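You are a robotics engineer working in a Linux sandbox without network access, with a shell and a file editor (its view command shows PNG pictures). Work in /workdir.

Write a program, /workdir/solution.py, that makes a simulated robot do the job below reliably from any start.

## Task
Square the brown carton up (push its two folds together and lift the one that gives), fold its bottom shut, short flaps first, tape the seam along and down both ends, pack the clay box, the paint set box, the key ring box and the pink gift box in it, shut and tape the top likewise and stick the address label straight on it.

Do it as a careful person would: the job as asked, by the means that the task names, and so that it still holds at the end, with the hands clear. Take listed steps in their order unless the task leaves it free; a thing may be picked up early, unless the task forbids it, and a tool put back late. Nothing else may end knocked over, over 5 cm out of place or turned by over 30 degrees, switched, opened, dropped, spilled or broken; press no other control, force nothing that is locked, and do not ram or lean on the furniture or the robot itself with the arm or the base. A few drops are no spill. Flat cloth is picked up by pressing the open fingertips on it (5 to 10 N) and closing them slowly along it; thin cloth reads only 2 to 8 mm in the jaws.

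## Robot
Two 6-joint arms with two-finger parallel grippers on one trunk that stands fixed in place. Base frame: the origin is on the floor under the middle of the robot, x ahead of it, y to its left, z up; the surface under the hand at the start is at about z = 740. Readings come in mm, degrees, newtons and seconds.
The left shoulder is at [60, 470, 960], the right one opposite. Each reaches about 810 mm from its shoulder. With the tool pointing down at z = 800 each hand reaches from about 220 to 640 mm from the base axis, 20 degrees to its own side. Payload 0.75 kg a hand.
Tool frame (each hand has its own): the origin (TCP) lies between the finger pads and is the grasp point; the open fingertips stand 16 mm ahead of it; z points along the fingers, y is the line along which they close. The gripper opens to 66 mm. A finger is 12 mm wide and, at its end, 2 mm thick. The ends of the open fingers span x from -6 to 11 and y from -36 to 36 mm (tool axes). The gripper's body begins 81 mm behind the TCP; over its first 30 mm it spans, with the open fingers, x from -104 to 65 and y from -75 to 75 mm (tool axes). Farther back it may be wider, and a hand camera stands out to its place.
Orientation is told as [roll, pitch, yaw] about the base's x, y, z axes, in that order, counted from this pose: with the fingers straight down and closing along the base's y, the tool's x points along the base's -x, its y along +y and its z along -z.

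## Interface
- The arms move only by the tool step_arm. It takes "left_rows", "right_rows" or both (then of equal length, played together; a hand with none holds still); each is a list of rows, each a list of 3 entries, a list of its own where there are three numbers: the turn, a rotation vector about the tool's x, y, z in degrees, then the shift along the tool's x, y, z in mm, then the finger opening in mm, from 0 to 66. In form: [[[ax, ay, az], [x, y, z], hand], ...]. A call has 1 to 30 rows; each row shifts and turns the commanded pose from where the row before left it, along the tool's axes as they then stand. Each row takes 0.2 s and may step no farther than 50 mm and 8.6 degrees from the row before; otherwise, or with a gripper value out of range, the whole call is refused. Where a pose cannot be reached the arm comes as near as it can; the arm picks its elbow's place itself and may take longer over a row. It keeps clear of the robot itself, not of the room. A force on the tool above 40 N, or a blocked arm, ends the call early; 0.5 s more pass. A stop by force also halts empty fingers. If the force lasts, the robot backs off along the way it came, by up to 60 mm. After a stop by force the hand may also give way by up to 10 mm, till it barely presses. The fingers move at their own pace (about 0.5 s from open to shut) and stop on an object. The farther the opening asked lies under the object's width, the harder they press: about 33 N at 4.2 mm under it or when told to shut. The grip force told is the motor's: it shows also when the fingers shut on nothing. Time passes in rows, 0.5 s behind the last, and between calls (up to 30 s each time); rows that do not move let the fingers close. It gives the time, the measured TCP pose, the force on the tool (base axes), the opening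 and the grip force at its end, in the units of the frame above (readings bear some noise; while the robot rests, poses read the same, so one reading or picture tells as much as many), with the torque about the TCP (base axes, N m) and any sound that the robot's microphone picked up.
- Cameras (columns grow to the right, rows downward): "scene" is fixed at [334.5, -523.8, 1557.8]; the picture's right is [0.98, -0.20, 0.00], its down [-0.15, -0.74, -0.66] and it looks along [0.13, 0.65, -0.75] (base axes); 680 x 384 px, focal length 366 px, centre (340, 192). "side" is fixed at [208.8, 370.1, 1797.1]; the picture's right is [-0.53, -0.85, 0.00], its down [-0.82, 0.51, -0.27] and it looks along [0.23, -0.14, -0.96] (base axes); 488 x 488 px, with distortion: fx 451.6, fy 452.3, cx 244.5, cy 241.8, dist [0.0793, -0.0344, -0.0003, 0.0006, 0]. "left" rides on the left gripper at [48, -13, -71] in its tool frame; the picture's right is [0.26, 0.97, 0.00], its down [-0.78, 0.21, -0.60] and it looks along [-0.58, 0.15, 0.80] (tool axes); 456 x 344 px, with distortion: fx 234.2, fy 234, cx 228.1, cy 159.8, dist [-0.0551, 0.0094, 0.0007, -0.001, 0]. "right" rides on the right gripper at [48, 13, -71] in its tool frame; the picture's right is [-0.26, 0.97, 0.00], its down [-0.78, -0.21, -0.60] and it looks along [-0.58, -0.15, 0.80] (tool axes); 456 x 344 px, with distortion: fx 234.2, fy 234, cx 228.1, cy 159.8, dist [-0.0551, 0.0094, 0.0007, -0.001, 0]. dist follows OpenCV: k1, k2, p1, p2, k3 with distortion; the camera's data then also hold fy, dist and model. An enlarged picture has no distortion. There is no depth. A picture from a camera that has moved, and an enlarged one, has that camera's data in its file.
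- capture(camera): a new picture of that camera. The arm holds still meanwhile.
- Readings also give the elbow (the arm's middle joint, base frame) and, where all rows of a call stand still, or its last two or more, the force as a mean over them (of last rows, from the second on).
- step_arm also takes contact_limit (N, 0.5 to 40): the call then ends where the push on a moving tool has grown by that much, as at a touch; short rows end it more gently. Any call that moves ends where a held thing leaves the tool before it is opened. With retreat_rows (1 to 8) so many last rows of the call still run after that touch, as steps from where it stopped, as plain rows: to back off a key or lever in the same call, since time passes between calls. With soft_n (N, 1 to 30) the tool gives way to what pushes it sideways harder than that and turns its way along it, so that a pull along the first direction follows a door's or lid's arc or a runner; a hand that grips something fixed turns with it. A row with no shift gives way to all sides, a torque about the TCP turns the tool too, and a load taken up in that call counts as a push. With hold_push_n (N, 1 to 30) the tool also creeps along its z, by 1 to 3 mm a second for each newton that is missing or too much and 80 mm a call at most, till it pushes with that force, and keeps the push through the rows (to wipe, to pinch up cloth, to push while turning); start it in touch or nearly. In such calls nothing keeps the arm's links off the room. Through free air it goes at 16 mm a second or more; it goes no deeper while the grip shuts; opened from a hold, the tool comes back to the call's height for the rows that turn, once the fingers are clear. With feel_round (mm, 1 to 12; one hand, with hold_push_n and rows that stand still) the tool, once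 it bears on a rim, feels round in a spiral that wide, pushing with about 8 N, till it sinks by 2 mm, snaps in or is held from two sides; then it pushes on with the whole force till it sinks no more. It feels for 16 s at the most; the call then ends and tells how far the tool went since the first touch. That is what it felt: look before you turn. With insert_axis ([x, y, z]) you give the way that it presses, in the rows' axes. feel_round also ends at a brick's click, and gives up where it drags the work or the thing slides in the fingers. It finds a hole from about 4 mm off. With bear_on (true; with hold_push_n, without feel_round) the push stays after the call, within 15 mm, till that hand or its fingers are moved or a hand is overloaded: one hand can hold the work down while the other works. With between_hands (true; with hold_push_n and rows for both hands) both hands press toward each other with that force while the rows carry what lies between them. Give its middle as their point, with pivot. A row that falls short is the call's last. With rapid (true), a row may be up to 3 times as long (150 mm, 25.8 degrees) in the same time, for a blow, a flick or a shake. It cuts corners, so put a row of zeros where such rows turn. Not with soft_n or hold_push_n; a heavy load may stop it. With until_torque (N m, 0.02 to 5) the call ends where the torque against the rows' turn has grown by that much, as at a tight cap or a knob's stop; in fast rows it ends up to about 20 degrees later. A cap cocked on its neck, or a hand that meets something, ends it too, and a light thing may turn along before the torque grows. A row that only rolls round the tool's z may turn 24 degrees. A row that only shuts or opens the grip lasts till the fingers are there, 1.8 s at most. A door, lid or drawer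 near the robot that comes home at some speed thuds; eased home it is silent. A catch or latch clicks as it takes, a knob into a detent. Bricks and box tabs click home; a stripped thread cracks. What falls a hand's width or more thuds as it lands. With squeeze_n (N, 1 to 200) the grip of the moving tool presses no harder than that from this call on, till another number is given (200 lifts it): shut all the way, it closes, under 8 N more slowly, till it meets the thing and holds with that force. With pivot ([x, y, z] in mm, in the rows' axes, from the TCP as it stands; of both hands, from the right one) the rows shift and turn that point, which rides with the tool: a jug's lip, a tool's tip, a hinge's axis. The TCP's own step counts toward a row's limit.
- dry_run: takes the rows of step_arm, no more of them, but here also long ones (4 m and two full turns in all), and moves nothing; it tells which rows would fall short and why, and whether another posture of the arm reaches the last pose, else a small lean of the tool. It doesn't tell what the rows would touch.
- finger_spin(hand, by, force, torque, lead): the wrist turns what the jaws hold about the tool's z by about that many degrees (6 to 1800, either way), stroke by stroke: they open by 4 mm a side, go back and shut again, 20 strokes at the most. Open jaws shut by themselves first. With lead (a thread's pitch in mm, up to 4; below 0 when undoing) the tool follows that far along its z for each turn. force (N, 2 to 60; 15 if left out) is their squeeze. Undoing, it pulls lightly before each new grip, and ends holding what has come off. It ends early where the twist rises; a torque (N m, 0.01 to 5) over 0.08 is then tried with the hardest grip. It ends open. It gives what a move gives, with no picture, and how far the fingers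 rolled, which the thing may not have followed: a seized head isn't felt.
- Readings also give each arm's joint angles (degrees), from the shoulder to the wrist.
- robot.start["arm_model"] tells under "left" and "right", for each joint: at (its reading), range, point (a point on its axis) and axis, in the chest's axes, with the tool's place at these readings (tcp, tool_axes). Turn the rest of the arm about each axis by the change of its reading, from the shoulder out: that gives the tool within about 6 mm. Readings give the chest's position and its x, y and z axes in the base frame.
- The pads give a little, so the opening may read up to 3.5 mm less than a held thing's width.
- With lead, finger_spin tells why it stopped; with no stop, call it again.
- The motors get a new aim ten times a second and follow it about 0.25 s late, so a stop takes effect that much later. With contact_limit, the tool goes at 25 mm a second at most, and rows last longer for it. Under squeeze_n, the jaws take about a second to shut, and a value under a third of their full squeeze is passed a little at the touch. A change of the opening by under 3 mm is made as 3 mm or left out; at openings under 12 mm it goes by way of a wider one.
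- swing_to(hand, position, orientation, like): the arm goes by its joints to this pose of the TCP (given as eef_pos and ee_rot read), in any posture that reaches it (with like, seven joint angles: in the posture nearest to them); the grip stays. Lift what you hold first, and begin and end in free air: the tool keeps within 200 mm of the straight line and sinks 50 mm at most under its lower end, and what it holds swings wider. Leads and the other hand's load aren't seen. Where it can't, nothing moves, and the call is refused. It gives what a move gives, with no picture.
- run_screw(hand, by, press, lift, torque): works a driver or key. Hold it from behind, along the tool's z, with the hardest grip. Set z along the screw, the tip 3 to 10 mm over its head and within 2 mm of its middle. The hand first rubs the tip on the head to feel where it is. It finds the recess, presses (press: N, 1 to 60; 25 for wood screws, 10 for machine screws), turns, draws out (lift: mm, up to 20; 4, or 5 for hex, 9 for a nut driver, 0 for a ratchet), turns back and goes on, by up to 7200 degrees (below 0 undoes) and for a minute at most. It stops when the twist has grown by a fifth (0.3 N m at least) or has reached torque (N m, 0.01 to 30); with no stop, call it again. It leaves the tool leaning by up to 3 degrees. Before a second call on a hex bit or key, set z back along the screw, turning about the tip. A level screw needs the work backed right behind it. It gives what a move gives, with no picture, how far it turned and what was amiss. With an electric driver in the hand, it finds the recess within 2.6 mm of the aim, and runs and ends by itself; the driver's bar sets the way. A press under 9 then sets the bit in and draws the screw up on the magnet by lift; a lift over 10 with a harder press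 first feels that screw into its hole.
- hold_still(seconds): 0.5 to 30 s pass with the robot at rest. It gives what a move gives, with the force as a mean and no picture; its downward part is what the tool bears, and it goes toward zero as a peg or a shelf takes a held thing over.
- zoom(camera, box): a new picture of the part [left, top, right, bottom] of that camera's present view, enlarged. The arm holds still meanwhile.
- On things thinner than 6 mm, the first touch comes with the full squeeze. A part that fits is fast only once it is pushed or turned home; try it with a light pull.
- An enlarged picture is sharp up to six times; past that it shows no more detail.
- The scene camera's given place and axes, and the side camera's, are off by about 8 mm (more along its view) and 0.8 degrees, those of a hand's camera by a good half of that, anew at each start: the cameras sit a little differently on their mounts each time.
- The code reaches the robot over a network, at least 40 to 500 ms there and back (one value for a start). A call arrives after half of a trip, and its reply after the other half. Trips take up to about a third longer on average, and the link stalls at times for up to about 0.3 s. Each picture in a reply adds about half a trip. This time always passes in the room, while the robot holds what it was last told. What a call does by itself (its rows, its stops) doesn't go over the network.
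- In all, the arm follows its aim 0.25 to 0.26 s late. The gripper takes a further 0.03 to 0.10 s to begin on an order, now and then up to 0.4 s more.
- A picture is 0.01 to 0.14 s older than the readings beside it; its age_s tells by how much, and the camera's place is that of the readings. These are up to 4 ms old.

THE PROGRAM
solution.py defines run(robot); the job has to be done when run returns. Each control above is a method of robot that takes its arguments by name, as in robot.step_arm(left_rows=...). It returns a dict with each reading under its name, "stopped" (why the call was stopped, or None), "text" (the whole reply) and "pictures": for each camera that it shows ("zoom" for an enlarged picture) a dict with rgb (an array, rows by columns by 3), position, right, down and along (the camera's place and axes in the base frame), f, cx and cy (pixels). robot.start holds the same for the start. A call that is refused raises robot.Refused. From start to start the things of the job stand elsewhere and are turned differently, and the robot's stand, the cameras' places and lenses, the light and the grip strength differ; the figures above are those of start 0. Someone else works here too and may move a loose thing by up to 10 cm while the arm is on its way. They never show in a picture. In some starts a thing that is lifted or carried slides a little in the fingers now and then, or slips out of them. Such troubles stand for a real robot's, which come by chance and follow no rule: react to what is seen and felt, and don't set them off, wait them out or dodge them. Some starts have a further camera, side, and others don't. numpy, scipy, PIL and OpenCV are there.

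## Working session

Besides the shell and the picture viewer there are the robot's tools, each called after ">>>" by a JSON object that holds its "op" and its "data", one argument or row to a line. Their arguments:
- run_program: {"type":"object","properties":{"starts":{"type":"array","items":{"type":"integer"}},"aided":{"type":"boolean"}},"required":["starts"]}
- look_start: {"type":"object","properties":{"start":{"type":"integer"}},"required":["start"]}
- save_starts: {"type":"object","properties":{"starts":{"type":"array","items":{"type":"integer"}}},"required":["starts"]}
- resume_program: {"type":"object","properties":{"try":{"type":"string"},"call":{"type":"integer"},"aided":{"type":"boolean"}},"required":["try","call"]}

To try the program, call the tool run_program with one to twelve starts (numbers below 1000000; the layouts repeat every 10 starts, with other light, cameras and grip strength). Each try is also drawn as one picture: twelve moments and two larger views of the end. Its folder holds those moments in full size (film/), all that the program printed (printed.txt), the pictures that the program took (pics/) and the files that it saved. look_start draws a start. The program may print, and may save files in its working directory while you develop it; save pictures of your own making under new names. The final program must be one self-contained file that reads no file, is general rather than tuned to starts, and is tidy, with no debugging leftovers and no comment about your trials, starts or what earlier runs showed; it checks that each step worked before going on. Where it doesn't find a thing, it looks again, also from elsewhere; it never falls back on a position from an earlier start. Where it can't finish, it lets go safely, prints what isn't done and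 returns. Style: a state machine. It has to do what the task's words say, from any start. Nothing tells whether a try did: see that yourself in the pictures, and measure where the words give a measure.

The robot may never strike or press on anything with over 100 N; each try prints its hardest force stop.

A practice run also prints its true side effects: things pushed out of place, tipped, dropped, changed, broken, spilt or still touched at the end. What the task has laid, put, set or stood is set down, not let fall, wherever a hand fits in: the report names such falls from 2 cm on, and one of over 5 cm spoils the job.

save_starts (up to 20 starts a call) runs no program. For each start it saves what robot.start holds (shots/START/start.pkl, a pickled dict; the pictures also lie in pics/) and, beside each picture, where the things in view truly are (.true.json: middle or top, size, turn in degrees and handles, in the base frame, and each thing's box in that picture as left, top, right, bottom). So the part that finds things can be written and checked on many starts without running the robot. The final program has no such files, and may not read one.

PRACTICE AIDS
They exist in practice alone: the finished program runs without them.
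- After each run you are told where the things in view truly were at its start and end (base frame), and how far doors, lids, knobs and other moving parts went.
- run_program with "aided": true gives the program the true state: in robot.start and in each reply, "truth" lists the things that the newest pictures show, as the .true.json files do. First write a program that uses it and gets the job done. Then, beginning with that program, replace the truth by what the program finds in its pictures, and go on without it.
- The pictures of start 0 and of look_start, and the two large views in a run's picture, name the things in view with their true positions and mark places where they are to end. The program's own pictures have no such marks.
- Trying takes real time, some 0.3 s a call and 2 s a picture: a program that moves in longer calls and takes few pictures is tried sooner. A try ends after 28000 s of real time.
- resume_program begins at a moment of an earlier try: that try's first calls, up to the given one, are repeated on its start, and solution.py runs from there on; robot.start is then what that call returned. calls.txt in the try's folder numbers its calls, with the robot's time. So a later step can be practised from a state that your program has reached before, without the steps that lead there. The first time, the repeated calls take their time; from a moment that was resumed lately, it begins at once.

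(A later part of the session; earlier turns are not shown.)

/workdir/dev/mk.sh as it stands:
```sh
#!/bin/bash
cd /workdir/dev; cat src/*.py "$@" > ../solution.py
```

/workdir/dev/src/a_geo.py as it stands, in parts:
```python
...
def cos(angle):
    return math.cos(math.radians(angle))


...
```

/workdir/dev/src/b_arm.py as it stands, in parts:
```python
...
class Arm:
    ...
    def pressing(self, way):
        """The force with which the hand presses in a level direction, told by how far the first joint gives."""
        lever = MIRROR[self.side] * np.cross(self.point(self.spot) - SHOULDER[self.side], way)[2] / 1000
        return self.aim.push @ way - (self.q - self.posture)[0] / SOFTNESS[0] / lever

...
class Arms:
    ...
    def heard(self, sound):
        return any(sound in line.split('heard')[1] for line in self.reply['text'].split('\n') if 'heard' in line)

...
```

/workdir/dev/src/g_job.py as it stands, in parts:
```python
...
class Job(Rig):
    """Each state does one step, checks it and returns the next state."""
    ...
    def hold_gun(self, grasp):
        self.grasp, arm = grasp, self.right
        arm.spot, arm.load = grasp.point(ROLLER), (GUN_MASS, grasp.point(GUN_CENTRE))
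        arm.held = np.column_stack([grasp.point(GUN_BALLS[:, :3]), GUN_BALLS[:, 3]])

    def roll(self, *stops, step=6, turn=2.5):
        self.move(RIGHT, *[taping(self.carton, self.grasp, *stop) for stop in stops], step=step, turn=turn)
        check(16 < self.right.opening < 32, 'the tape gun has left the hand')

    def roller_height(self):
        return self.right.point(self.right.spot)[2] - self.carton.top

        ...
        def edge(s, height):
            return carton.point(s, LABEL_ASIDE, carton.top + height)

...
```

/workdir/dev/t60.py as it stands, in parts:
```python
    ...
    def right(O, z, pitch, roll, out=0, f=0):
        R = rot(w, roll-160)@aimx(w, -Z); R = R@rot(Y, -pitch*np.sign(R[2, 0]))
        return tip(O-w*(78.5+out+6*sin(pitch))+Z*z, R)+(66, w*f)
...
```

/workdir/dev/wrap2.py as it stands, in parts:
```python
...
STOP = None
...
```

```bash
cd /workdir/runs; for s in 34 37 30; do echo == $s; awk '/STATE tape_first_end/{f=1} /STATE return_gun/{if(f){exit}} f' 102_start$s/log.txt | grep -E "STATE|roller|grasp|!!|FAILED" | cut -c1-170; done
```

```text
== 34
165 STATE tape_first_end t 331.7 tries 0
168    grasp [82.1 -7.1 -9.2  0. ] true [ 81.4  -3.3 -12.6   0.5   4.2] o 21.8 grip 21.2
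169       roller s -141 w -0 z -45 aim [-143.  -47.  -54.] push 0.0 F 0.4 give 0.0 dq [ 0.2 -0.4  0. ] o 21.8  
170       roller s -124 w 2 z -51 aim [-128.   -49.1  -54. ] push 2.0 F 1.1 give 0.0 dq [0.4 0.6 0.7] o 21.8  
171       roller s -124 w 1 z -48 aim [-124.   -49.1  -54. ] push 6.3 F 6.3 give 0.0 dq [0.  0.5 0.8] o 21.9  RIP
172       roller s -123 w 1 z -50 aim [-123.9  -48.4  -54. ] push 6.3 F 6.0 give 0.4 dq [0.1 0.3 0.3] o 21.9  
173       roller s -123 w 1 z -49 aim [-123.3  -47.8  -54. ] push 6.3 F 6.1 give 0.4 dq [0.1 0.4 0.3] o 21.9  
174       roller s -121 w 1 z -46 aim [-123.  -43.  -55.] push 6.3 F 5.6 give 0.4 dq [ 0.3  0.2 -0.7] o 22.3  
175       roller s -118 w -1 z -41 aim [-121.5  -36.6  -56. ] push 6.3 F 5.4 give 2.1 dq [ 0.4  0.2 -0.8] o 23.4  
176       roller s -117 w -0 z -37 aim [-119.7  -27.9  -57. ] push 6.3 F 5.2 give 6.7 dq [ 0.5  0.4 -1.8] o 25.0  
177       roller s -121 w -1 z -30 aim [-117.5  -17.5  -58. ] push 6.3 F 6.2 give 13.4 dq [ 0.   0.5 -2.7] o 26.7  
178       roller s -129 w -1 z -21 aim [-117.3   -7.6  -59. ] push 6.3 F 7.9 give 20.6 dq [-0.7  0.2 -3.5] o 27.5  RIP
179       roller s -86 w 2 z 6 aim [-120.6   -1.7  -60. ] push 6.3 F 1.0 give 23.9 dq [ 3.  -0.1  2.1] o 27.6  
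180       roller s -77 w 2 z 0 aim [-106.1   -3.7  -61. ] push 6.3 F 0.1 give 24.4 dq [2.6 0.6 2.5] o 27.1  
181       roller s -72 w 2 z 3 aim [-93.8  -5.2 -62. ] push 6.3 F 1.9 give 22.3 dq [1.9 0.3 2.3] o 26.2  
182       roller s -78 w 1 z -7 aim [-84.9 -12.1 -62. ] push 1.0 F 0.5 give 18.5 dq [0.6 0.2 1.2] o 24.3  
183       roller s -136 w -0 z -11 aim [-138.   -12.1  -62. ] push 0.0 F 0.3 give 10.5 dq [ 0.1 -0.2 -0.1] o 23.8  
185       roller s -109 w 1 z 33 aim [-110.   34.    0.] push 0.0 F 0.4 give 0.0 dq [ 0.2  0.1 -0.3] o 21.8  
185 STATE tape_seam t 371.3 tries 0
187    grasp [84.2 -7.1 -9.2  0. ] true [ 83.3  -7.1 -12.9   1.4   3.9] o 21.8 grip 21.0
188       roller s -100 w 2 z 11 aim [-97.   9.   0.] push 8.0 F 0.2 give 0.0 dq [-0.1  0.  -0.7] o 21.8  RIP
189       roller s -24 w -0 z 12 aim [-14.   11.2   0. ] push 12.0 F 1.2 give 0.0 dq [-0.5 -0.1 -0.9] o 21.8  RIP
192       roller s 104 w -1 z 9 aim [110.   11.2  27. ] push 12.0 F 0.4 give 0.0 dq [-0.2  0.3 -1.6] o 22.1  RIP
193       roller s 105 w -1 z 8 aim [105.   11.2  38.8] push 4.6 F 0.1 give 0.0 dq [0.  0.2 0.5] o 22.0  
197       roller s 141 w -1 z 31 aim [140.  30.  60.] push 0.0 F 0.4 give 0.0 dq [ 0.2 -0.   0.2] o 21.8  
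197 STATE tape_last_end t 406.4 tries 0
198       roller s 141 w -2 z -8 aim [143. -11.  69.] push 0.0 F 0.1 give 0.0 dq [ 0.  -0.2 -0.1] o 21.8  
199       roller s 125 w -1 z -18 aim [128.  -13.7  69. ] push 2.0 F 1.8 give -0.0 dq [-0.1  0.5  0. ] o 21.8  
200       roller s 110 w 2 z -16 aim [124.  -13.7  69. ] push 6.3 F 3.1 give -0.0 dq [-1.3  0.8 -0.8] o 23.9  RIP
201       roller s 112 w 1 z -15 aim [117.7  -6.1  69. ] push 6.3 F 4.3 give -8.8 dq [-0.8  0.6  1.7] o 26.7  RIP
202       roller s 127 w 1 z -16 aim [113.7   3.1  69. ] push 6.3 F 7.2 give -20.6 dq [0.4 0.7 5.1] o 28.9  RIP
203       roller s 76 w 2 z 10 aim [115.5   6.   68.1] push 6.3 F 1.6 give -29.8 dq [-3.3  0.7 -2.7] o 29.1  RIP
204       roller s 67 w -0 z 0 aim [99.6 -4.4 67.2] push 6.3 F 0.3 give -30.7 dq [-2.5  0.6 -2.8] o 28.9  
205       roller s 54 w -1 z -10 aim [ 87.6 -14.8  66.4] push 6.3 F 0.3 give -29.8 dq [-2.5  0.6 -3.1] o 28.9  
206       roller s 44 w 0 z -15 aim [ 75.6 -23.2  65.5] push 6.3 F 0.7 give -29.8 dq [-2.3  0.7 -3.5] o 28.3  
207       roller s 34 w -0 z -24 aim [ 64.5 -33.3  64.6] push 6.3 F 1.0 give -27.3 dq [-2.2  0.6 -3.8] o 26.3  
208       roller s 28 w -1 z -31 aim [ 53.9 -47.   63.8] push 6.3 F 2.8 give -18.9 dq [-1.5  0.  -5.1] o 23.0  
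209       roller s 11 w 2 z -26 aim [ 46.9 -64.6  62.9] push 6.3 F 1.9 give -5.0 dq [-1.8 -0.4 -9.6] o 23.1  
210       roller s -1 w 2 z -35 aim [ 38.2 -73.1  62. ] push 6.3 F 1.2 give -5.5 dq [-2.1 -0.3 -9.6] o 23.6  
211       roller s 4 w 3 z -44 aim [ 28.  -74.9  62. ] push 1.0 F 1.3 give -7.6 dq [-1.  -0.2 -7.5] o 23.8  
213       roller s 127 w 1 z -50 aim [138.  -74.9  62. ] push 0.0 F 0.1 give -8.4 dq [ 0.  -0.6 -4.8] o 24.3  
214       roller s 187 w -1 z 40 aim [190.  45.  42.] push 0.0 F 0.0 give 0.0 dq [-0.   0.2  0.2] o 22.2  
217       roller s 149 w -1 z 49 aim [150.  50.  10.] push 0.0 F 0.5 give 0.0 dq [ 0.2 -0.  -0.2] o 22.2  
== 37
178 STATE tape_first_end t 408.2 tries 0
181    grasp [ 80.9  -2.2 -10.2   0. ] true [ 80.1  -0.2 -16.4  -0.8   5.8] o 21.8 grip 21.1
182       roller s -142 w 0 z -44 aim [-143.  -47.  -54.] push 0.0 F 0.2 give 0.0 dq [ 0.1 -0.4  0.2] o 21.8  
183       roller s -127 w 0 z -51 aim [-128.   -50.1  -54. ] push 2.0 F 1.9 give 0.0 dq [0.1 0.5 0.7] o 21.8  
184       roller s -123 w 0 z -49 aim [-124.   -50.1  -54. ] push 6.3 F 6.3 give 0.0 dq [0.  0.2 0.6] o 22.1  RIP
185       roller s -122 w 1 z -51 aim [-124.   -48.6  -54. ] push 6.3 F 5.7 give 1.3 dq [ 0.2  0.3 -0.3] o 23.0  
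186       roller s -122 w 0 z -50 aim [-122.8  -44.8  -54. ] push 6.3 F 5.7 give 5.0 dq [ 0.2  0.3 -1.2] o 23.9  
187       roller s -120 w 1 z -45 aim [-121.7  -36.9  -55. ] push 6.3 F 5.4 give 8.8 dq [ 0.4  0.4 -2. ] o 25.8  
188       roller s -126 w -1 z -40 aim [-119.8  -26.1  -56. ] push 6.3 F 6.7 give 16.8 dq [-0.2  0.2 -3.8] o 27.7  
189       roller s -136 w -2 z -30 aim [-120.6  -15.5  -57. ] push 6.3 F 8.6 give 24.8 dq [-1.   0.1 -4.1] o 28.1  RIP
190       roller s -91 w 3 z -3 aim [-125.3  -11.   -58. ] push 6.3 F 1.0 give 26.5 dq [ 3.1 -0.2  1.9] o 27.3  RIP
191       roller s -82 w 2 z -9 aim [-110.7  -15.9  -59. ] push 6.3 F 0.4 give 23.1 dq [2.5 0.2 2.5] o 25.8  
192       roller s -79 w 2 z -8 aim [-98.9 -20.8 -60. ] push 6.3 F 2.3 give 16.8 dq [ 1.7 -0.1  3.2] o 23.7  
193       roller s -77 w 3 z -6 aim [-91.  -26.8 -61. ] push 6.3 F 3.9 give 8.0 dq [ 1.  -0.4  4.4] o 21.8  
194       roller s -74 w 3 z 4 aim [-86.2 -31.8 -62. ] push 6.3 F 4.9 give 0.0 dq [ 0.6 -0.6  6.9] o 22.8  
195       roller s -78 w 3 z -9 aim [-83.3 -32.5 -62. ] push 1.0 F 0.2 give 4.2 dq [ 0.3 -0.8  3.6] o 22.7  
196       roller s -137 w -1 z -30 aim [-138.   -32.5  -62. ] push 0.0 F 0.1 give 3.8 dq [-0.1 -0.5 -0.4] o 21.8  RIP
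198       roller s -110 w 1 z 34 aim [-110.   34.    0.] push 0.0 F 0.4 give 0.0 dq [0.2 0.1 0.1] o 21.8  
198 STATE tape_seam t 455.4 tries 0
200    grasp [ 80.9  -2.2 -10.2   0. ] true [ 80.   -0.5 -16.7   0.3   4. ] o 21.8 grip 21.4
201       roller s -100 w 1 z 10 aim [-97.   9.   0.] push 8.0 F 0.1 give 0.0 dq [-0.1  0.1  0.3] o 21.8  
202       roller s -22 w -1 z 11 aim [-14.   10.3   0. ] push 12.0 F 0.7 give 0.0 dq [-0.3 -0.1 -0.1] o 21.8  RIP
205       roller s 106 w -0 z 8 aim [110.   10.3  27. ] push 12.0 F 1.0 give 0.0 dq [-0.4  0.3 -1.3] o 22.3  RIP
206       roller s 103 w 0 z 9 aim [105.   10.3  38.8] push 4.6 F 0.7 give 0.0 dq [-0.3  0.  -0.2] o 22.0  
210       roller s 141 w -1 z 30 aim [140.  30.  60.] push 0.0 F 0.1 give 0.0 dq [ 0.1 -0.2  0.1] o 21.8  
210 STATE tape_last_end t 495.4 tries 0
211       roller s 144 w -3 z -8 aim [143. -11.  69.] push 0.0 F 0.5 give 0.0 dq [ 0.2 -0.5 -0.5] o 21.8  
212       roller s 123 w 0 z -13 aim [128.  -13.6  69. ] push 2.0 F 1.2 give -0.0 dq [-0.3  0.2 -0.7] o 21.8  
213       roller s 109 w 3 z -12 aim [124.  -13.6  69. ] push 6.3 F 3.0 give -0.0 dq [-1.4  0.4 -1.4] o 23.8  
214       roller s 111 w 2 z -14 aim [117.3  -7.4  69. ] push 6.3 F 4.0 give -8.4 dq [-0.9  0.5  1.1] o 26.3  RIP
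215       roller s 121 w 0 z -15 aim [112.8   0.5  69. ] push 6.3 F 6.3 give -18.9 dq [-0.   0.3  3.7] o 28.7  
216       roller s 90 w 2 z 13 aim [112.7   3.3  68.1] push 6.3 F 2.1 give -29.0 dq [-1.8  0.1 -3.2] o 28.1  RIP
217       roller s 73 w 2 z -2 aim [104.4 -10.3  67.2] push 6.3 F 0.2 give -26.5 dq [-2.6  0.3 -3.5] o 28.1  
218       roller s 58 w 2 z -9 aim [ 92.1 -19.4  66.4] push 6.3 F 0.1 give -26.5 dq [-2.7  0.3 -3.8] o 27.2  
219       roller s 45 w -0 z -18 aim [ 79.2 -30.8  65.5] push 6.3 F 0.3 give -22.7 dq [-2.5  0.2 -4.8] o 25.1  
220       roller s 33 w 0 z -29 aim [ 67.2 -45.   64.6] push 6.3 F 0.6 give -13.9 dq [-2.4  0.1 -5.3] o 21.8  
221       roller s 17 w 3 z -21 aim [ 55.8 -61.7  63.8] push 6.3 F 1.2 give -0.0 dq [ -2.1  -0.5 -10. ] o 24.4  RIP
222       roller s 11 w 0 z -44 aim [ 45.6 -62.8  62.9] push 6.3 F 0.4 give -10.9 dq [-2.5 -0.2 -5.2] o 23.4  
223       roller s -3 w 0 z -35 aim [ 33.8 -70.4  62. ] push 6.3 F 1.8 give -6.7 dq [-1.9 -0.4 -9.9] o 23.5  
224       roller s 4 w 1 z -43 aim [ 24.8 -73.3  62. ] push 1.0 F 0.6 give -7.1 dq [-0.7 -0.6 -7.5] o 24.2  
226       roller s 129 w 2 z -53 aim [138.  -73.3  62. ] push 0.0 F 0.7 give -10.1 dq [-0.3 -0.8 -4.3] o 24.5  
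227       roller s 187 w 3 z 42 aim [190.  45.  42.] push 0.0 F 1.1 give 0.0 dq [-0.5  1.  -1.6] o 23.0  
230       roller s 146 w 3 z 51 aim [150.  50.  10.] push 0.0 F 1.0 give 0.0 dq [-0.4  0.4 -1.4] o 23.0  
== 30
167 STATE tape_first_end t 347.9 tries 0
170    grasp [84.4 -8.2 -8.9  0. ] true [ 83.6  -3.9 -12.8   0.    5.3] o 21.8 grip 27.7
171       roller s -142 w -0 z -43 aim [-143.  -47.  -54.] push 0.0 F 0.2 give 0.0 dq [ 0.1 -0.4  0.2] o 21.8  
172       roller s -124 w -0 z -52 aim [-128.   -51.1  -54. ] push 2.0 F 1.4 give 0.0 dq [0.3 0.3 0.4] o 21.8  
173       roller s -123 w -0 z -50 aim [-124.   -51.1  -54. ] push 6.3 F 6.5 give 0.0 dq [-0.1  0.2  0.3] o 21.8  RIP
174       roller s -123 w -2 z -52 aim [-124.5  -50.3  -54. ] push 6.3 F 6.4 give 0.0 dq [-0.1  0.1  0.3] o 21.8  
175       roller s -123 w -1 z -51 aim [-124.7  -49.1  -54. ] push 6.3 F 6.1 give 0.0 dq [0.1 0.2 0.3] o 21.8  
176       roller s -123 w -0 z -49 aim [-124.4  -43.7  -55. ] push 6.3 F 5.8 give 0.0 dq [ 0.2  0.2 -0.9] o 21.8  
177       roller s -121 w -0 z -45 aim [-123.5  -37.7  -56. ] push 6.3 F 5.4 give 0.0 dq [ 0.4  0.4 -1.3] o 22.1  
178       roller s -121 w 0 z -38 aim [-121.7  -30.5  -57. ] push 6.3 F 5.4 give 1.3 dq [ 0.4  0.1 -1.7] o 22.4  
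179       roller s -120 w -1 z -34 aim [-119.9  -24.2  -58. ] push 6.3 F 5.9 give 2.5 dq [ 0.2  0.4 -1.9] o 22.9  
180       roller s -121 w -1 z -28 aim [-119.1  -17.1  -59. ] push 6.3 F 6.1 give 4.6 dq [ 0.1  0.3 -2.1] o 23.5  RIP
181       roller s -123 w -1 z -21 aim [-118.8  -10.1  -60. ] push 6.3 F 6.6 give 7.1 dq [-0.1  0.4 -2. ] o 23.7  
182       roller s -124 w -2 z -17 aim [-119.3   -5.   -61. ] push 6.3 F 6.9 give 8.0 dq [-0.2  0.3 -2.8] o 23.7  RIP
183       roller s -124 w -2 z -10 aim [-120.4   -0.4  -62. ] push 6.3 F 6.8 give 8.0 dq [-0.2  0.1 -2.4] o 23.7  
184       roller s -123 w -2 z -2 aim [-121.5   -0.9  -62. ] push 1.0 F 1.8 give 8.0 dq [-0.3 -0.  -0. ] o 23.7  
185       roller s -136 w -0 z 3 aim [-138.    -0.9  -62. ] push 0.0 F 0.2 give 8.0 dq [ 0.1 -0.4 -0.2] o 23.8  
187       roller s -110 w 1 z 34 aim [-110.   34.    0.] push 0.0 F 0.2 give 0.0 dq [-0.1  0.3  0.6] o 21.8  
187 STATE tape_seam t 382.5 tries 0
189    grasp [84.2 -8.2 -8.9  0. ] true [ 83.6  -6.6 -12.8   1.6   4. ] o 21.8 grip 27.8
190       roller s -100 w 0 z 9 aim [-97.   9.   0.] push 8.0 F 0.0 give 0.0 dq [ 0.   0.1 -0. ] o 21.8  RIP
191       roller s -23 w -1 z 10 aim [-14.    9.4   0. ] push 12.0 F 1.4 give 0.0 dq [-0.6 -0.1  0.6] o 21.8  RIP
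194       roller s 102 w 2 z 10 aim [110.    9.4  27. ] push 12.0 F 1.3 give 0.0 dq [-0.5  0.2 -1.4] o 21.8  RIP
195       roller s 104 w 0 z 10 aim [105.    9.4  38.8] push 4.6 F 0.1 give 0.0 dq [-0.1  0.1 -0.8] o 21.8  
199       roller s 139 w -0 z 34 aim [140.  30.  60.] push 0.0 F 0.2 give 0.0 dq [-0.1 -0.5 -0.4] o 21.8  
199 STATE tape_last_end t 419.7 tries 0
200       roller s 141 w -2 z -9 aim [143. -11.  69.] push 0.0 F 0.1 give 0.0 dq [-0.  -0.5 -0.4] o 21.8  
201       roller s 123 w 1 z -14 aim [128.  -13.2  69. ] push 2.0 F 1.1 give -0.0 dq [-0.4  0.4 -0.8] o 21.8  
202       roller s 119 w -0 z -12 aim [124.  -13.2  69. ] push 6.3 F 5.6 give -0.0 dq [-0.3  0.1 -1. ] o 22.1  RIP
203       roller s 121 w -0 z -13 aim [122.5 -12.1  69. ] push 6.3 F 5.8 give -1.3 dq [-0.2 -0.  -0.1] o 22.2  
204       roller s 120 w -0 z -13 aim [121.6 -11.3  69. ] push 6.3 F 5.8 give -1.7 dq [-0.2 -0.   0.1] o 22.2  
205       roller s 119 w 0 z -12 aim [120.6 -15.4  68.1] push 6.3 F 6.4 give -1.7 dq [ 0.   0.1 -1.1] o 22.4  RIP
206       roller s 119 w 0 z -19 aim [120.7 -20.3  67.2] push 6.3 F 6.0 give -2.5 dq [-0.1  0.1 -0.7] o 22.7  
207       roller s 119 w -0 z -23 aim [120.  -24.2  66.4] push 6.3 F 6.2 give -3.8 dq [-0.   0.  -0.4] o 23.2  
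208       roller s 121 w 0 z -29 aim [119.8 -27.7  65.5] push 6.3 F 6.3 give -5.9 dq [0.  0.1 0.3] o 23.4  
209       roller s 121 w 1 z -30 aim [119.9 -31.9  64.6] push 6.3 F 6.5 give -6.7 dq [ 0.1 -0.  -0.3] o 23.4  
210       roller s 121 w 0 z -32 aim [120.2 -37.5  63.8] push 6.3 F 6.8 give -6.7 dq [ 0.2 -0.1 -1.2] o 23.5  
211       roller s 121 w 1 z -36 aim [121.2 -43.6  62.9] push 6.3 F 6.5 give -7.1 dq [ 0.1 -0.4 -0.9] o 23.5  RIP
212       roller s 121 w 0 z -43 aim [121.6 -50.   62. ] push 6.3 F 6.4 give -7.1 dq [ 0.  -0.5 -1.2] o 23.5  
213       roller s 121 w 0 z -46 aim [121.8 -51.4  62. ] push 1.0 F 1.0 give -7.1 dq [ 0.  -0.5 -0.8] o 23.7  
214       roller s 137 w -1 z -48 aim [138.  -51.4  62. ] push 0.0 F 0.1 give -8.0 dq [-0.1 -0.6 -0.5] o 23.7  
215       roller s 188 w -0 z 42 aim [190.  45.  42.] push 0.0 F 0.1 give 0.0 dq [-0.1  0.5 -1. ] o 23.7  
218       roller s 146 w 1 z 51 aim [150.  50.  10.] push 0.0 F 0.4 give 0.0 dq [-0.2  0.2 -1.9] o 23.7  
```

```bash
cd /workdir/dev
cat > /tmp/x.py <<'E'
TRUE_ROLLER = True; STOP = 'return_gun'
def press_wall(self, end, heights, leans):
    inward, sag = -self.carton.t * end, 0
    def give():
        d = max(0, self.right.opening - self.snug)
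        th = np.arange(0, 40.); r = np.radians(th)
        return float(np.interp(d, 22/np.cos(r)-22+13*np.tan(r), th))
    def press(s, height, lean, push, step=3):
        self.roll((s * end, height + sag, lean * end, inward * push), step=step, turn=2)
        self.hold_gun(self.grasp._replace(give=-end * give()))
    hs = (-46, -30, -15) if end < 0 else (-15, -30, -46)
    ls = (54, 58, 62) if end < 0 else (72, 67, 62)
    for h, l in zip(hs, ls):
        press(140, h, l, 0, step=8)
        sag -= self.roller_height() - h
        s = 124
        press(128, h, l, 1.5)
        for push in np.arange(2.5, 7.1, .5):
            press(s, h, l, push)
            if self.heard('rip'): break
            s -= np.clip(1.5 * (push - self.right.pressing(inward)), -3, 3)
            sag -= .4 * (self.roller_height() - h)
        press(s, h, l, 1)
        press(138, h, l, 0)
    self.hold_gun(self.grasp._replace(give=0))
Job.press_wall = press_wall
E
./mk.sh wrap.py wrap2.py /tmp/x.py
```

```text
(no output)
```

>>> {"op": "resume_program", "data": {
  "try": "102_start34",
  "call": 165,
  "aided": true
}}

```text
start 34: the program ran to its end; ended at 477 s after 165 calls; force stops 0; side effects: ca gun is still touched; picture: runs/104_start34/film.png
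truly, at the start (base frame, mm): brown carton middle [430.0, 100.0, 742.0], turned -90.0 degrees; clay box middle [341.0, 411.0, 765.0], turned 111.0 degrees; brown carton inside top [385.0, 100.0, 818.0], turned -90.0 degrees; paint set box middle [417.0, 436.0, 763.0], turned 104.0 degrees; key ring box middle [493.0, 461.0, 761.0], turned 114.0 degrees; pink gift box middle [568.0, 487.0, 767.0], turned 101.0 degrees; address label middle [469.0, -250.0, 815.0], turned -90.0 degrees; brown carton back bottom flap middle [341.0, -50.0, 751.0], turned to 0.0 degrees (shut 90.0, open 0.0); brown carton front bottom flap middle [341.0, 100.0, 742.0], turned to 0.0 degrees (shut 90.0, open 0.0); brown carton left bottom flap middle [345.0, 135.0, 748.0], turned to 0.0 degrees (shut 90.0, open 0.0); order ware board middle [456.0, 444.0, 744.0], turned 108.0 degrees; brown carton back wall middle [430.0, -50.0, 751.0], turned to 178.0 degrees (shut 90.0, open 0.0); brown carton left wall middle [430.0, 135.0, 748.0], turned to 2.0 degrees (shut 90.0, open 0.0); brown carton right wall middle [430.0, -85.0, 744.0], turned to 2.0 degrees (shut 90.0, open 0.0); brown carton back top flap middle [519.0, -50.0, 751.0], turned to 0.0 degrees (shut 90.0, open 0.0); brown carton front top flap middle [519.0, 100.0, 742.0], turned to 0.0 degrees (shut 90.0, open 0.0)
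truly, at the end (base frame, mm): brown carton middle [366.0, -96.0, 866.0], turned -39.0 degrees; clay box middle [341.0, 411.0, 765.0], turned 111.0 degrees; brown carton inside top [415.0, -37.0, 911.0], turned -39.0 degrees; paint set box middle [417.0, 436.0, 763.0], turned 104.0 degrees; key ring box middle [493.0, 461.0, 761.0], turned 114.0 degrees; pink gift box middle [568.0, 487.0, 767.0], turned 101.0 degrees; address label middle [469.0, -250.0, 815.0], turned -90.0 degrees; red tape gun middle [296.0, 22.0, 1108.0], turned 32.0 degrees; brown carton left bottom flap middle [359.0, 7.0, 905.0], turned to 102.0 degrees (shut 90.0, open 0.0); brown carton front bottom flap middle [390.0, -67.0, 917.0], turned to 90.4 degrees (shut 90.0, open 0.0); brown carton back bottom flap middle [444.0, -11.0, 917.0], turned to 90.6 degrees (shut 90.0, open 0.0); brown carton left wall middle [331.0, 32.0, 866.0], turned to 87.4 degrees (shut 90.0, open 0.0); door lever middle [89.0, 671.0, 1021.0], turned to -0.0 degrees (shut 0.0, open 40.0); order ware board middle [456.0, 444.0, 744.0], turned 108.0 degrees; brown carton right bottom flap middle [476.0, -85.0, 905.0], turned to 101.8 degrees (shut 90.0, open 0.0); brown carton back wall middle [468.0, 18.0, 866.0], turned to 92.6 degrees (shut 90.0, open 0.0)
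truly, parts that move: brown carton back bottom flap turns from 90 (shut) to 0 (open) degrees: 0 at the start, -2.9 to 90.7 on the way, 90.6 at the end; brown carton front bottom flap turns from 90 (shut) to 0 (open) degrees: 0 at the start, 0 to 90.6 on the way, 90.4 at the end; brown carton left bottom flap turns from 90 (shut) to 0 (open) degrees: 0 at the start, -0.2 to 172 on the way, 102 at the end; brown carton back wall turns from 90 (shut) to 0 (open) degrees: 178 at the start, 72.4 to 178 on the way, 92.6 at the end; brown carton left wall turns from 90 (shut) to 0 (open) degrees: 2 at the start, 2 to 107.7 on the way, 87.4 at the end; brown carton right wall turns from 90 (shut) to 0 (open) degrees: 2 at the start, 2 to 107.7 on the way, 87.4 at the end; brown carton back top flap turns from 90 (shut) to 0 (open) degrees: 0 at the start, -4.5 to 1.4 on the way, -0.7 at the end; brown carton front top flap turns from 90 (shut) to 0 (open) degrees: 0 at the start, -2.1 to 3.6 on the way, 0.8 at the end
ended in return_gun
```

```bash
cd /workdir/runs; grep -E "STATE|roller|grasp|!!|FAILED" 104_start34/log.txt | cut -c1-190
```

```text
165 STATE tape_first_end t 331.7 tries 0
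168    grasp [82.3 -7.6 -8.8  0. ] true [ 81.7  -3.6 -12.3   0.1   4.1] o 21.8 grip 20.9
170       roller s -139 w 0 z -45 aim [-140.  -46.  -54.] push 0.0 F 0.5 give 0.0 dq [ 0.2 -0.5 -0.1] o 21.8 TRUE s -140 w 1 z -42 sl 81.0 give 0.6 slid -5 
172       roller s -124 w 1 z -49 aim [-128.   -47.5  -54. ] push 1.5 F 0.8 give 0.0 dq [0.3 0.6 0.5] o 21.8 TRUE s -125 w -1 z -47 sl 81.5 give 0.6 slid -5 
174       roller s -123 w 0 z -49 aim [-124.   -47.5  -54. ] push 2.5 F 2.4 give 0.0 dq [0.  0.5 0.4] o 21.8 TRUE s -125 w -0 z -49 sl 81.4 give 1.3 slid -5 
176       roller s -123 w -1 z -51 aim [-123.9  -46.2  -54. ] push 3.0 F 2.9 give 0.0 dq [0.  0.5 0.2] o 21.8 TRUE s -124 w -0 z -48 sl 81.1 give 0.6 slid -5 
178       roller s -123 w 0 z -48 aim [-123.8  -44.2  -54. ] push 3.5 F 3.2 give 0.0 dq [ 0.1  0.5 -0.1] o 21.8 TRUE s -125 w -1 z -49 sl 81.4 give 2.0 slid -6 
180       roller s -122 w -1 z -47 aim [-123.4  -43.5  -54. ] push 4.0 F 3.8 give 0.0 dq [ 0.1  0.2 -0.1] o 21.9 TRUE s -124 w -1 z -48 sl 81.1 give 1.7 slid -5 RIP
182       roller s -123 w -2 z -48 aim [-123.4  -43.5  -54. ] push 1.0 F 1.0 give 0.4 dq [-0.   0.2 -0.5] o 21.9 TRUE s -125 w -1 z -48 sl 80.8 give 2.0 slid -5 
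184       roller s -136 w -0 z -40 aim [-138.   -43.5  -54. ] push 0.0 F 0.1 give 0.4 dq [ 0.1 -0.1  0.5] o 21.9 TRUE s -138 w 3 z -38 sl 80.2 give 1.6 slid -4 
186       roller s -138 w -1 z -23 aim [-140.   -27.5  -58. ] push 0.0 F 0.1 give 0.4 dq [ 0.  -0.4  0.5] o 21.9 TRUE s -140 w -0 z -24 sl 80.9 give 2.1 slid -5 
188       roller s -123 w -1 z -35 aim [-128.   -34.2  -58. ] push 1.5 F 0.8 give 0.4 dq [0.3 0.2 0.5] o 21.9 TRUE s -124 w 1 z -35 sl 80.8 give 1.9 slid -5 
190       roller s -123 w -0 z -35 aim [-124.   -34.2  -58. ] push 2.5 F 2.6 give 0.4 dq [-0.   0.3  0.3] o 21.9 TRUE s -124 w 1 z -35 sl 80.8 give 1.6 slid -6 
192       roller s -123 w -1 z -36 aim [-124.1  -32.1  -58. ] push 3.0 F 3.1 give 0.4 dq [-0.   0.5  0. ] o 21.9 TRUE s -125 w 1 z -36 sl 80.8 give 2.0 slid -6 
194       roller s -123 w -0 z -35 aim [-124.2  -29.8  -58. ] push 3.5 F 3.3 give 0.4 dq [ 0.1  0.6 -0.3] o 21.9 TRUE s -125 w -0 z -36 sl 81.2 give 2.1 slid -5 
196       roller s -123 w -1 z -34 aim [-123.9  -27.9  -58. ] push 4.0 F 3.9 give 0.4 dq [ 0.1  0.5 -0.6] o 21.9 TRUE s -125 w 0 z -34 sl 80.7 give 2.0 slid -5 RIP
198       roller s -123 w -2 z -32 aim [-123.9  -27.9  -58. ] push 1.0 F 1.1 give 0.4 dq [-0.   0.4  0. ] o 21.9 TRUE s -124 w -3 z -33 sl 81.4 give 1.8 slid -6 
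200       roller s -136 w 1 z -24 aim [-138.   -27.9  -58. ] push 0.0 F 0.4 give 0.4 dq [ 0.2 -0.3  0.1] o 21.9 TRUE s -138 w 1 z -24 sl 81.1 give 1.7 slid -5 
202       roller s -140 w 0 z -11 aim [-140.   -12.9  -62. ] push 0.0 F 0.1 give 0.4 dq [ 0.  -0.3 -0.1] o 21.9 TRUE s -142 w 1 z -11 sl 80.9 give 1.8 slid -5 
204       roller s -124 w 1 z -18 aim [-128.   -16.9  -62. ] push 1.5 F 0.7 give 0.4 dq [0.3 0.4 0.3] o 21.9 TRUE s -125 w 2 z -19 sl 80.8 give 1.9 slid -6 
206       roller s -124 w -0 z -19 aim [-124.   -16.9  -62. ] push 2.5 F 2.5 give 0.4 dq [-0.   0.4  0. ] o 21.9 TRUE s -125 w 0 z -19 sl 81.2 give 1.7 slid -6 
208       roller s -124 w -0 z -19 aim [-124.1  -15.5  -62. ] push 3.0 F 3.0 give 0.4 dq [-0.   0.5 -0.3] o 21.9 TRUE s -125 w 2 z -21 sl 80.8 give 2.3 slid -6 
210       roller s -124 w -1 z -19 aim [-124.1  -14.   -62. ] push 3.5 F 3.5 give 0.4 dq [-0.   0.5 -0.5] o 21.9 TRUE s -125 w 1 z -20 sl 80.7 give 2.1 slid -6 
212       roller s -123 w 1 z -17 aim [-124.1  -12.5  -62. ] push 4.0 F 3.5 give 0.4 dq [ 0.2  0.3 -0.7] o 21.9 TRUE s -125 w 2 z -18 sl 80.7 give 1.9 slid -5 
214       roller s -123 w -1 z -15 aim [-123.4  -11.8  -62. ] push 4.5 F 4.4 give 0.4 dq [ 0.   0.1 -0.7] o 22.0 TRUE s -124 w 1 z -17 sl 80.7 give 2.2 slid -6 
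216       roller s -123 w -1 z -16 aim [-123.3  -11.3  -62. ] push 5.0 F 4.9 give 0.9 dq [ 0.   0.1 -0.7] o 22.1 TRUE s -125 w 0 z -18 sl 80.6 give 3.0 slid -5 
218       roller s -123 w -1 z -16 aim [-123.2  -10.4  -62. ] push 5.5 F 5.4 give 1.3 dq [ 0.   0.1 -0.8] o 22.2 TRUE s -125 w 2 z -18 sl 80.1 give 3.2 slid -5 
220       roller s -122 w -1 z -14 aim [-123.1   -9.5  -62. ] push 6.0 F 5.9 give 1.7 dq [ 0.   0.2 -0.3] o 22.4 TRUE s -125 w 1 z -19 sl 80.4 give 4.4 slid -6 
222       roller s -123 w -1 z -14 aim [-123.    -8.7  -62. ] push 6.5 F 6.4 give 2.5 dq [ 0.   0.2 -0.9] o 22.6 TRUE s -125 w -0 z -19 sl 81.0 give 5.0 slid -6 
224       roller s -123 w -1 z -14 aim [-122.8   -7.8  -62. ] push 7.0 F 6.9 give 3.4 dq [ 0.   0.2 -0.6] o 22.9 TRUE s -125 w -0 z -18 sl 80.9 give 6.1 slid -6 
226       roller s -124 w -2 z -12 aim [-122.7   -6.9  -62. ] push 1.0 F 1.4 give 4.5 dq [-0.2  0.3 -0.5] o 22.9 TRUE s -125 w -1 z -12 sl 81.0 give 5.9 slid -6 
228       roller s -136 w -1 z -2 aim [-138.    -6.9  -62. ] push 0.0 F 0.1 give 4.5 dq [ 0.  -0.4  0.3] o 22.9 TRUE s -137 w 1 z -5 sl 80.8 give 6.4 slid -6 
231       roller s -110 w 1 z 32 aim [-110.   34.    0.] push 0.0 F 0.1 give 0.0 dq [-0.   0.3 -0. ] o 21.8 TRUE s -111 w 0 z 34 sl 81.0 give 1.3 slid -5 
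231 STATE tape_seam t 384.6 tries 0
233    grasp [82.4 -7.6 -8.8  0. ] true [ 81.5  -5.1 -13.5   0.8   3.8] o 21.8 grip 20.9
235       roller s -98 w 1 z 9 aim [-97.   9.   0.] push 8.0 F 0.4 give 0.0 dq [ 0.2  0.  -0.6] o 21.8 TRUE s -96 w -2 z 11 sl 81.8 give 0.4 slid -5 RIP
237       roller s -25 w -2 z 10 aim [-14.    9.5   0. ] push 12.0 F 1.4 give 0.0 dq [-0.6 -0.4 -2.1] o 21.8 TRUE s -23 w -4 z 11 sl 81.7 give 0.3 slid -6 RIP
241       roller s 103 w -1 z 8 aim [110.    9.5  27. ] push 12.0 F 0.9 give 0.0 dq [-0.4  0.1 -0.5] o 22.0 TRUE s 99 w -9 z 12 sl 83.3 give 2.5 slid -5 RIP
243       roller s 104 w -3 z 8 aim [105.    9.5  38.8] push 4.6 F 0.4 give 0.0 dq [-0.1 -0.4 -0.2] o 21.8 TRUE s 102 w -10 z 12 sl 82.9 give 1.6 slid -5 
248       roller s 140 w -3 z 33 aim [140.  30.  60.] push 0.0 F 0.5 give 0.0 dq [ 0.2 -0.7  0. ] o 21.8 TRUE s 142 w -8 z 33 sl 82.6 give 0.2 slid -5 
248 STATE tape_last_end t 420.5 tries 0
250       roller s 139 w -3 z -12 aim [140. -15.  72.] push 0.0 F 0.2 give 0.0 dq [ 0.1 -0.9  0. ] o 21.8 TRUE s 141 w -8 z -10 sl 82.4 give 0.5 slid -5 
252       roller s 124 w -1 z -20 aim [128.  -17.9  72. ] push 1.5 F 1.0 give -0.0 dq [-0.2  0.2 -0.1] o 21.8 TRUE s 127 w -6 z -19 sl 82.4 give 0.5 slid -4 
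254       roller s 124 w -2 z -18 aim [124.  -17.9  72. ] push 2.5 F 2.8 give -0.0 dq [ 0.1  0.  -0.6] o 21.8 TRUE s 127 w -7 z -19 sl 82.7 give -0.0 slid -5 
256       roller s 123 w -1 z -18 aim [124.4 -16.7  72. ] push 3.0 F 3.0 give -0.0 dq [-0.   0.1 -0.4] o 21.8 TRUE s 128 w -7 z -20 sl 82.5 give -0.6 slid -4 
258       roller s 123 w -1 z -18 aim [124.4 -15.4  72. ] push 3.5 F 3.5 give -0.0 dq [-0.   0.2 -0.2] o 21.8 TRUE s 126 w -7 z -18 sl 82.5 give -0.1 slid -5 
260       roller s 122 w -1 z -16 aim [124.4 -14.4  72. ] push 4.0 F 3.7 give -0.0 dq [-0.1  0.1 -0.1] o 22.0 TRUE s 126 w -8 z -20 sl 82.9 give -1.1 slid -5 
262       roller s 121 w -1 z -14 aim [124. -13.  72.] push 4.5 F 4.1 give -0.9 dq [-0.2 -0.  -0. ] o 22.3 TRUE s 126 w -6 z -19 sl 82.4 give -2.3 slid -5 
264       roller s 120 w -1 z -12 aim [123.3 -11.7  72. ] push 5.0 F 4.4 give -2.1 dq [-0.2 -0.2 -0.2] o 22.9 TRUE s 126 w -7 z -18 sl 82.7 give -4.1 slid -5 
266       roller s 119 w -1 z -13 aim [122.4 -10.1  72. ] push 5.5 F 4.8 give -4.5 dq [-0.3 -0.2  0.4] o 23.5 TRUE s 127 w -8 z -22 sl 83.0 give -7.3 slid -5 RIP
268       roller s 122 w -2 z -11 aim [122.4 -10.1  72. ] push 1.0 F 1.2 give -6.8 dq [ 0.1 -0.3  0.8] o 23.8 TRUE s 127 w -8 z -16 sl 82.8 give -8.5 slid -7 
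270       roller s 137 w -2 z -6 aim [138.  -10.1  72. ] push 0.0 F 0.2 give -7.8 dq [ 0.1 -0.8  0.2] o 23.8 TRUE s 140 w -9 z -8 sl 82.9 give -8.3 slid -5 
272       roller s 139 w -2 z -25 aim [140.  -25.1  67. ] push 0.0 F 0.4 give -7.8 dq [ 0.2  0.  -0.9] o 23.8 TRUE s 142 w -9 z -28 sl 83.0 give -8.7 slid -7 
274       roller s 124 w -1 z -32 aim [128.  -30.4  67. ] push 1.5 F 1.0 give -7.8 dq [-0.2  0.2 -0.4] o 23.8 TRUE s 127 w -7 z -34 sl 82.7 give -8.7 slid -6 
276       roller s 124 w -2 z -32 aim [124.  -30.4  67. ] push 2.5 F 2.8 give -7.8 dq [ 0.1  0.1 -0.3] o 23.8 TRUE s 127 w -9 z -34 sl 82.9 give -8.6 slid -6 
278       roller s 124 w -2 z -31 aim [124.4 -29.7  67. ] push 3.0 F 3.2 give -7.8 dq [ 0.1 -0.  -0.2] o 23.8 TRUE s 126 w -9 z -32 sl 83.0 give -8.0 slid -7 
280       roller s 124 w -1 z -30 aim [124.8 -29.4  67. ] push 3.5 F 3.6 give -7.8 dq [ 0.1 -0.  -0.1] o 23.8 TRUE s 126 w -8 z -32 sl 82.6 give -8.2 slid -7 
282       roller s 124 w -1 z -30 aim [125.  -29.3  67. ] push 4.0 F 4.1 give -7.8 dq [ 0. -0. -0.] o 23.8 TRUE s 127 w -7 z -33 sl 82.6 give -8.7 slid -7 
284       roller s 123 w -1 z -30 aim [125.1 -29.3  67. ] push 4.5 F 4.3 give -7.8 dq [-0.1 -0.1  0.1] o 23.8 TRUE s 127 w -8 z -34 sl 82.9 give -8.7 slid -6 
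286       roller s 123 w -1 z -30 aim [124.8 -29.4  67. ] push 5.0 F 4.9 give -7.8 dq [-0.  -0.1  0. ] o 23.9 TRUE s 126 w -7 z -32 sl 82.4 give -8.5 slid -6 
288       roller s 124 w -1 z -30 aim [124.7 -29.   67. ] push 5.5 F 5.4 give -8.2 dq [-0.  -0.2  0.4] o 23.9 TRUE s 127 w -8 z -34 sl 82.9 give -9.2 slid -7 
290       roller s 121 w -1 z -30 aim [124.5 -29.   67. ] push 6.0 F 5.2 give -8.2 dq [-0.3 -0.2  0.4] o 24.5 TRUE s 127 w -6 z -37 sl 82.6 give -10.4 slid -6 
292       roller s 119 w -0 z -29 aim [123.4 -26.6  67. ] push 6.5 F 5.7 give -10.2 dq [-0.3 -0.   0.4] o 25.3 TRUE s 126 w -7 z -36 sl 82.9 give -12.5 slid -7 
294       roller s 120 w -0 z -28 aim [122.1 -24.2  67. ] push 7.0 F 6.4 give -12.8 dq [-0.3  0.   0.9] o 26.3 TRUE s 127 w -8 z -38 sl 83.2 give -15.9 slid -8 
296       roller s 126 w -3 z -27 aim [121.2 -21.8  67. ] push 1.0 F 2.0 give -15.7 dq [0.4 0.1 1.1] o 26.3 TRUE s 127 w -10 z -30 sl 83.1 give -16.0 slid -8 
298       roller s 136 w -2 z -18 aim [138.  -21.8  67. ] push 0.0 F 0.1 give -15.7 dq [ 0.1 -0.6 -0. ] o 26.4 TRUE s 139 w -10 z -21 sl 83.3 give -16.3 slid -7 
300       roller s 138 w -2 z -38 aim [140.  -37.8  62. ] push 0.0 F 0.4 give -16.0 dq [ 0.1  0.2 -0.8] o 26.4 TRUE s 139 w -13 z -40 sl 84.0 give -16.2 slid -9 
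302       roller s 126 w -1 z -47 aim [128.  -45.4  62. ] push 1.5 F 1.3 give -16.0 dq [-0.1 -0.1  0.2] o 26.3 TRUE s 127 w -11 z -48 sl 83.9 give -15.7 slid -8 
304       roller s 126 w -2 z -47 aim [124.  -45.4  62. ] push 2.5 F 3.1 give -15.7 dq [ 0.3 -0.  -0. ] o 26.3 TRUE s 127 w -11 z -49 sl 83.5 give -15.9 slid -8 
306       roller s 125 w -3 z -47 aim [124.9 -45.   62. ] push 3.0 F 3.4 give -15.7 dq [ 0.2 -0.2  0.3] o 26.3 TRUE s 126 w -10 z -49 sl 83.1 give -15.7 slid -8 
308       roller s 126 w -2 z -47 aim [125.6 -44.5  62. ] push 3.5 F 3.8 give -15.7 dq [ 0.1 -0.2  0.4] o 26.3 TRUE s 126 w -10 z -49 sl 83.1 give -15.7 slid -8 
310       roller s 126 w -2 z -47 aim [126.  -44.2  62. ] push 4.0 F 4.2 give -15.7 dq [ 0.1 -0.2  0.5] o 26.3 TRUE s 127 w -10 z -50 sl 83.1 give -16.2 slid -8 
312       roller s 125 w -2 z -47 aim [126.3 -43.8  62. ] push 4.5 F 4.4 give -15.7 dq [-0.  -0.2  0.6] o 26.3 TRUE s 126 w -9 z -49 sl 82.8 give -15.9 slid -7 
314       roller s 125 w -2 z -46 aim [126.1 -43.5  62. ] push 5.0 F 4.9 give -15.7 dq [-0.  -0.2  0.7] o 26.3 TRUE s 127 w -10 z -48 sl 83.2 give -16.0 slid -8 
316       roller s 125 w -2 z -45 aim [126.  -43.3  62. ] push 5.5 F 5.4 give -15.7 dq [-0.  -0.2  0.7] o 26.3 TRUE s 127 w -10 z -48 sl 83.2 give -15.9 slid -8 RIP
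318       roller s 126 w -2 z -46 aim [126.  -43.3  62. ] push 1.0 F 0.9 give -15.7 dq [-0.  -0.2  0.7] o 26.4 TRUE s 128 w -10 z -49 sl 83.3 give -16.5 slid -8 
320       roller s 137 w -2 z -39 aim [138.  -43.3  62. ] push 0.0 F 0.3 give -16.0 dq [ 0.1 -0.6 -0.3] o 26.4 TRUE s 137 w -10 z -39 sl 83.3 give -15.8 slid -8 
322       roller s 188 w -3 z 42 aim [190.  45.  42.] push 0.0 F 0.7 give 0.0 dq [ 0.3  0.2 -1. ] o 26.4 TRUE s 240 w -10 z 16 sl 83.8 give -15.9 slid -9 
326       roller s 147 w -2 z 51 aim [150.  50.  10.] push 0.0 F 0.0 give 0.0 dq [-0.  -0.3 -1.4] o 23.8 TRUE s 177 w -10 z 48 sl 83.4 give -7.9 slid -11 
326 STATE return_gun t 476.6 tries 0
```

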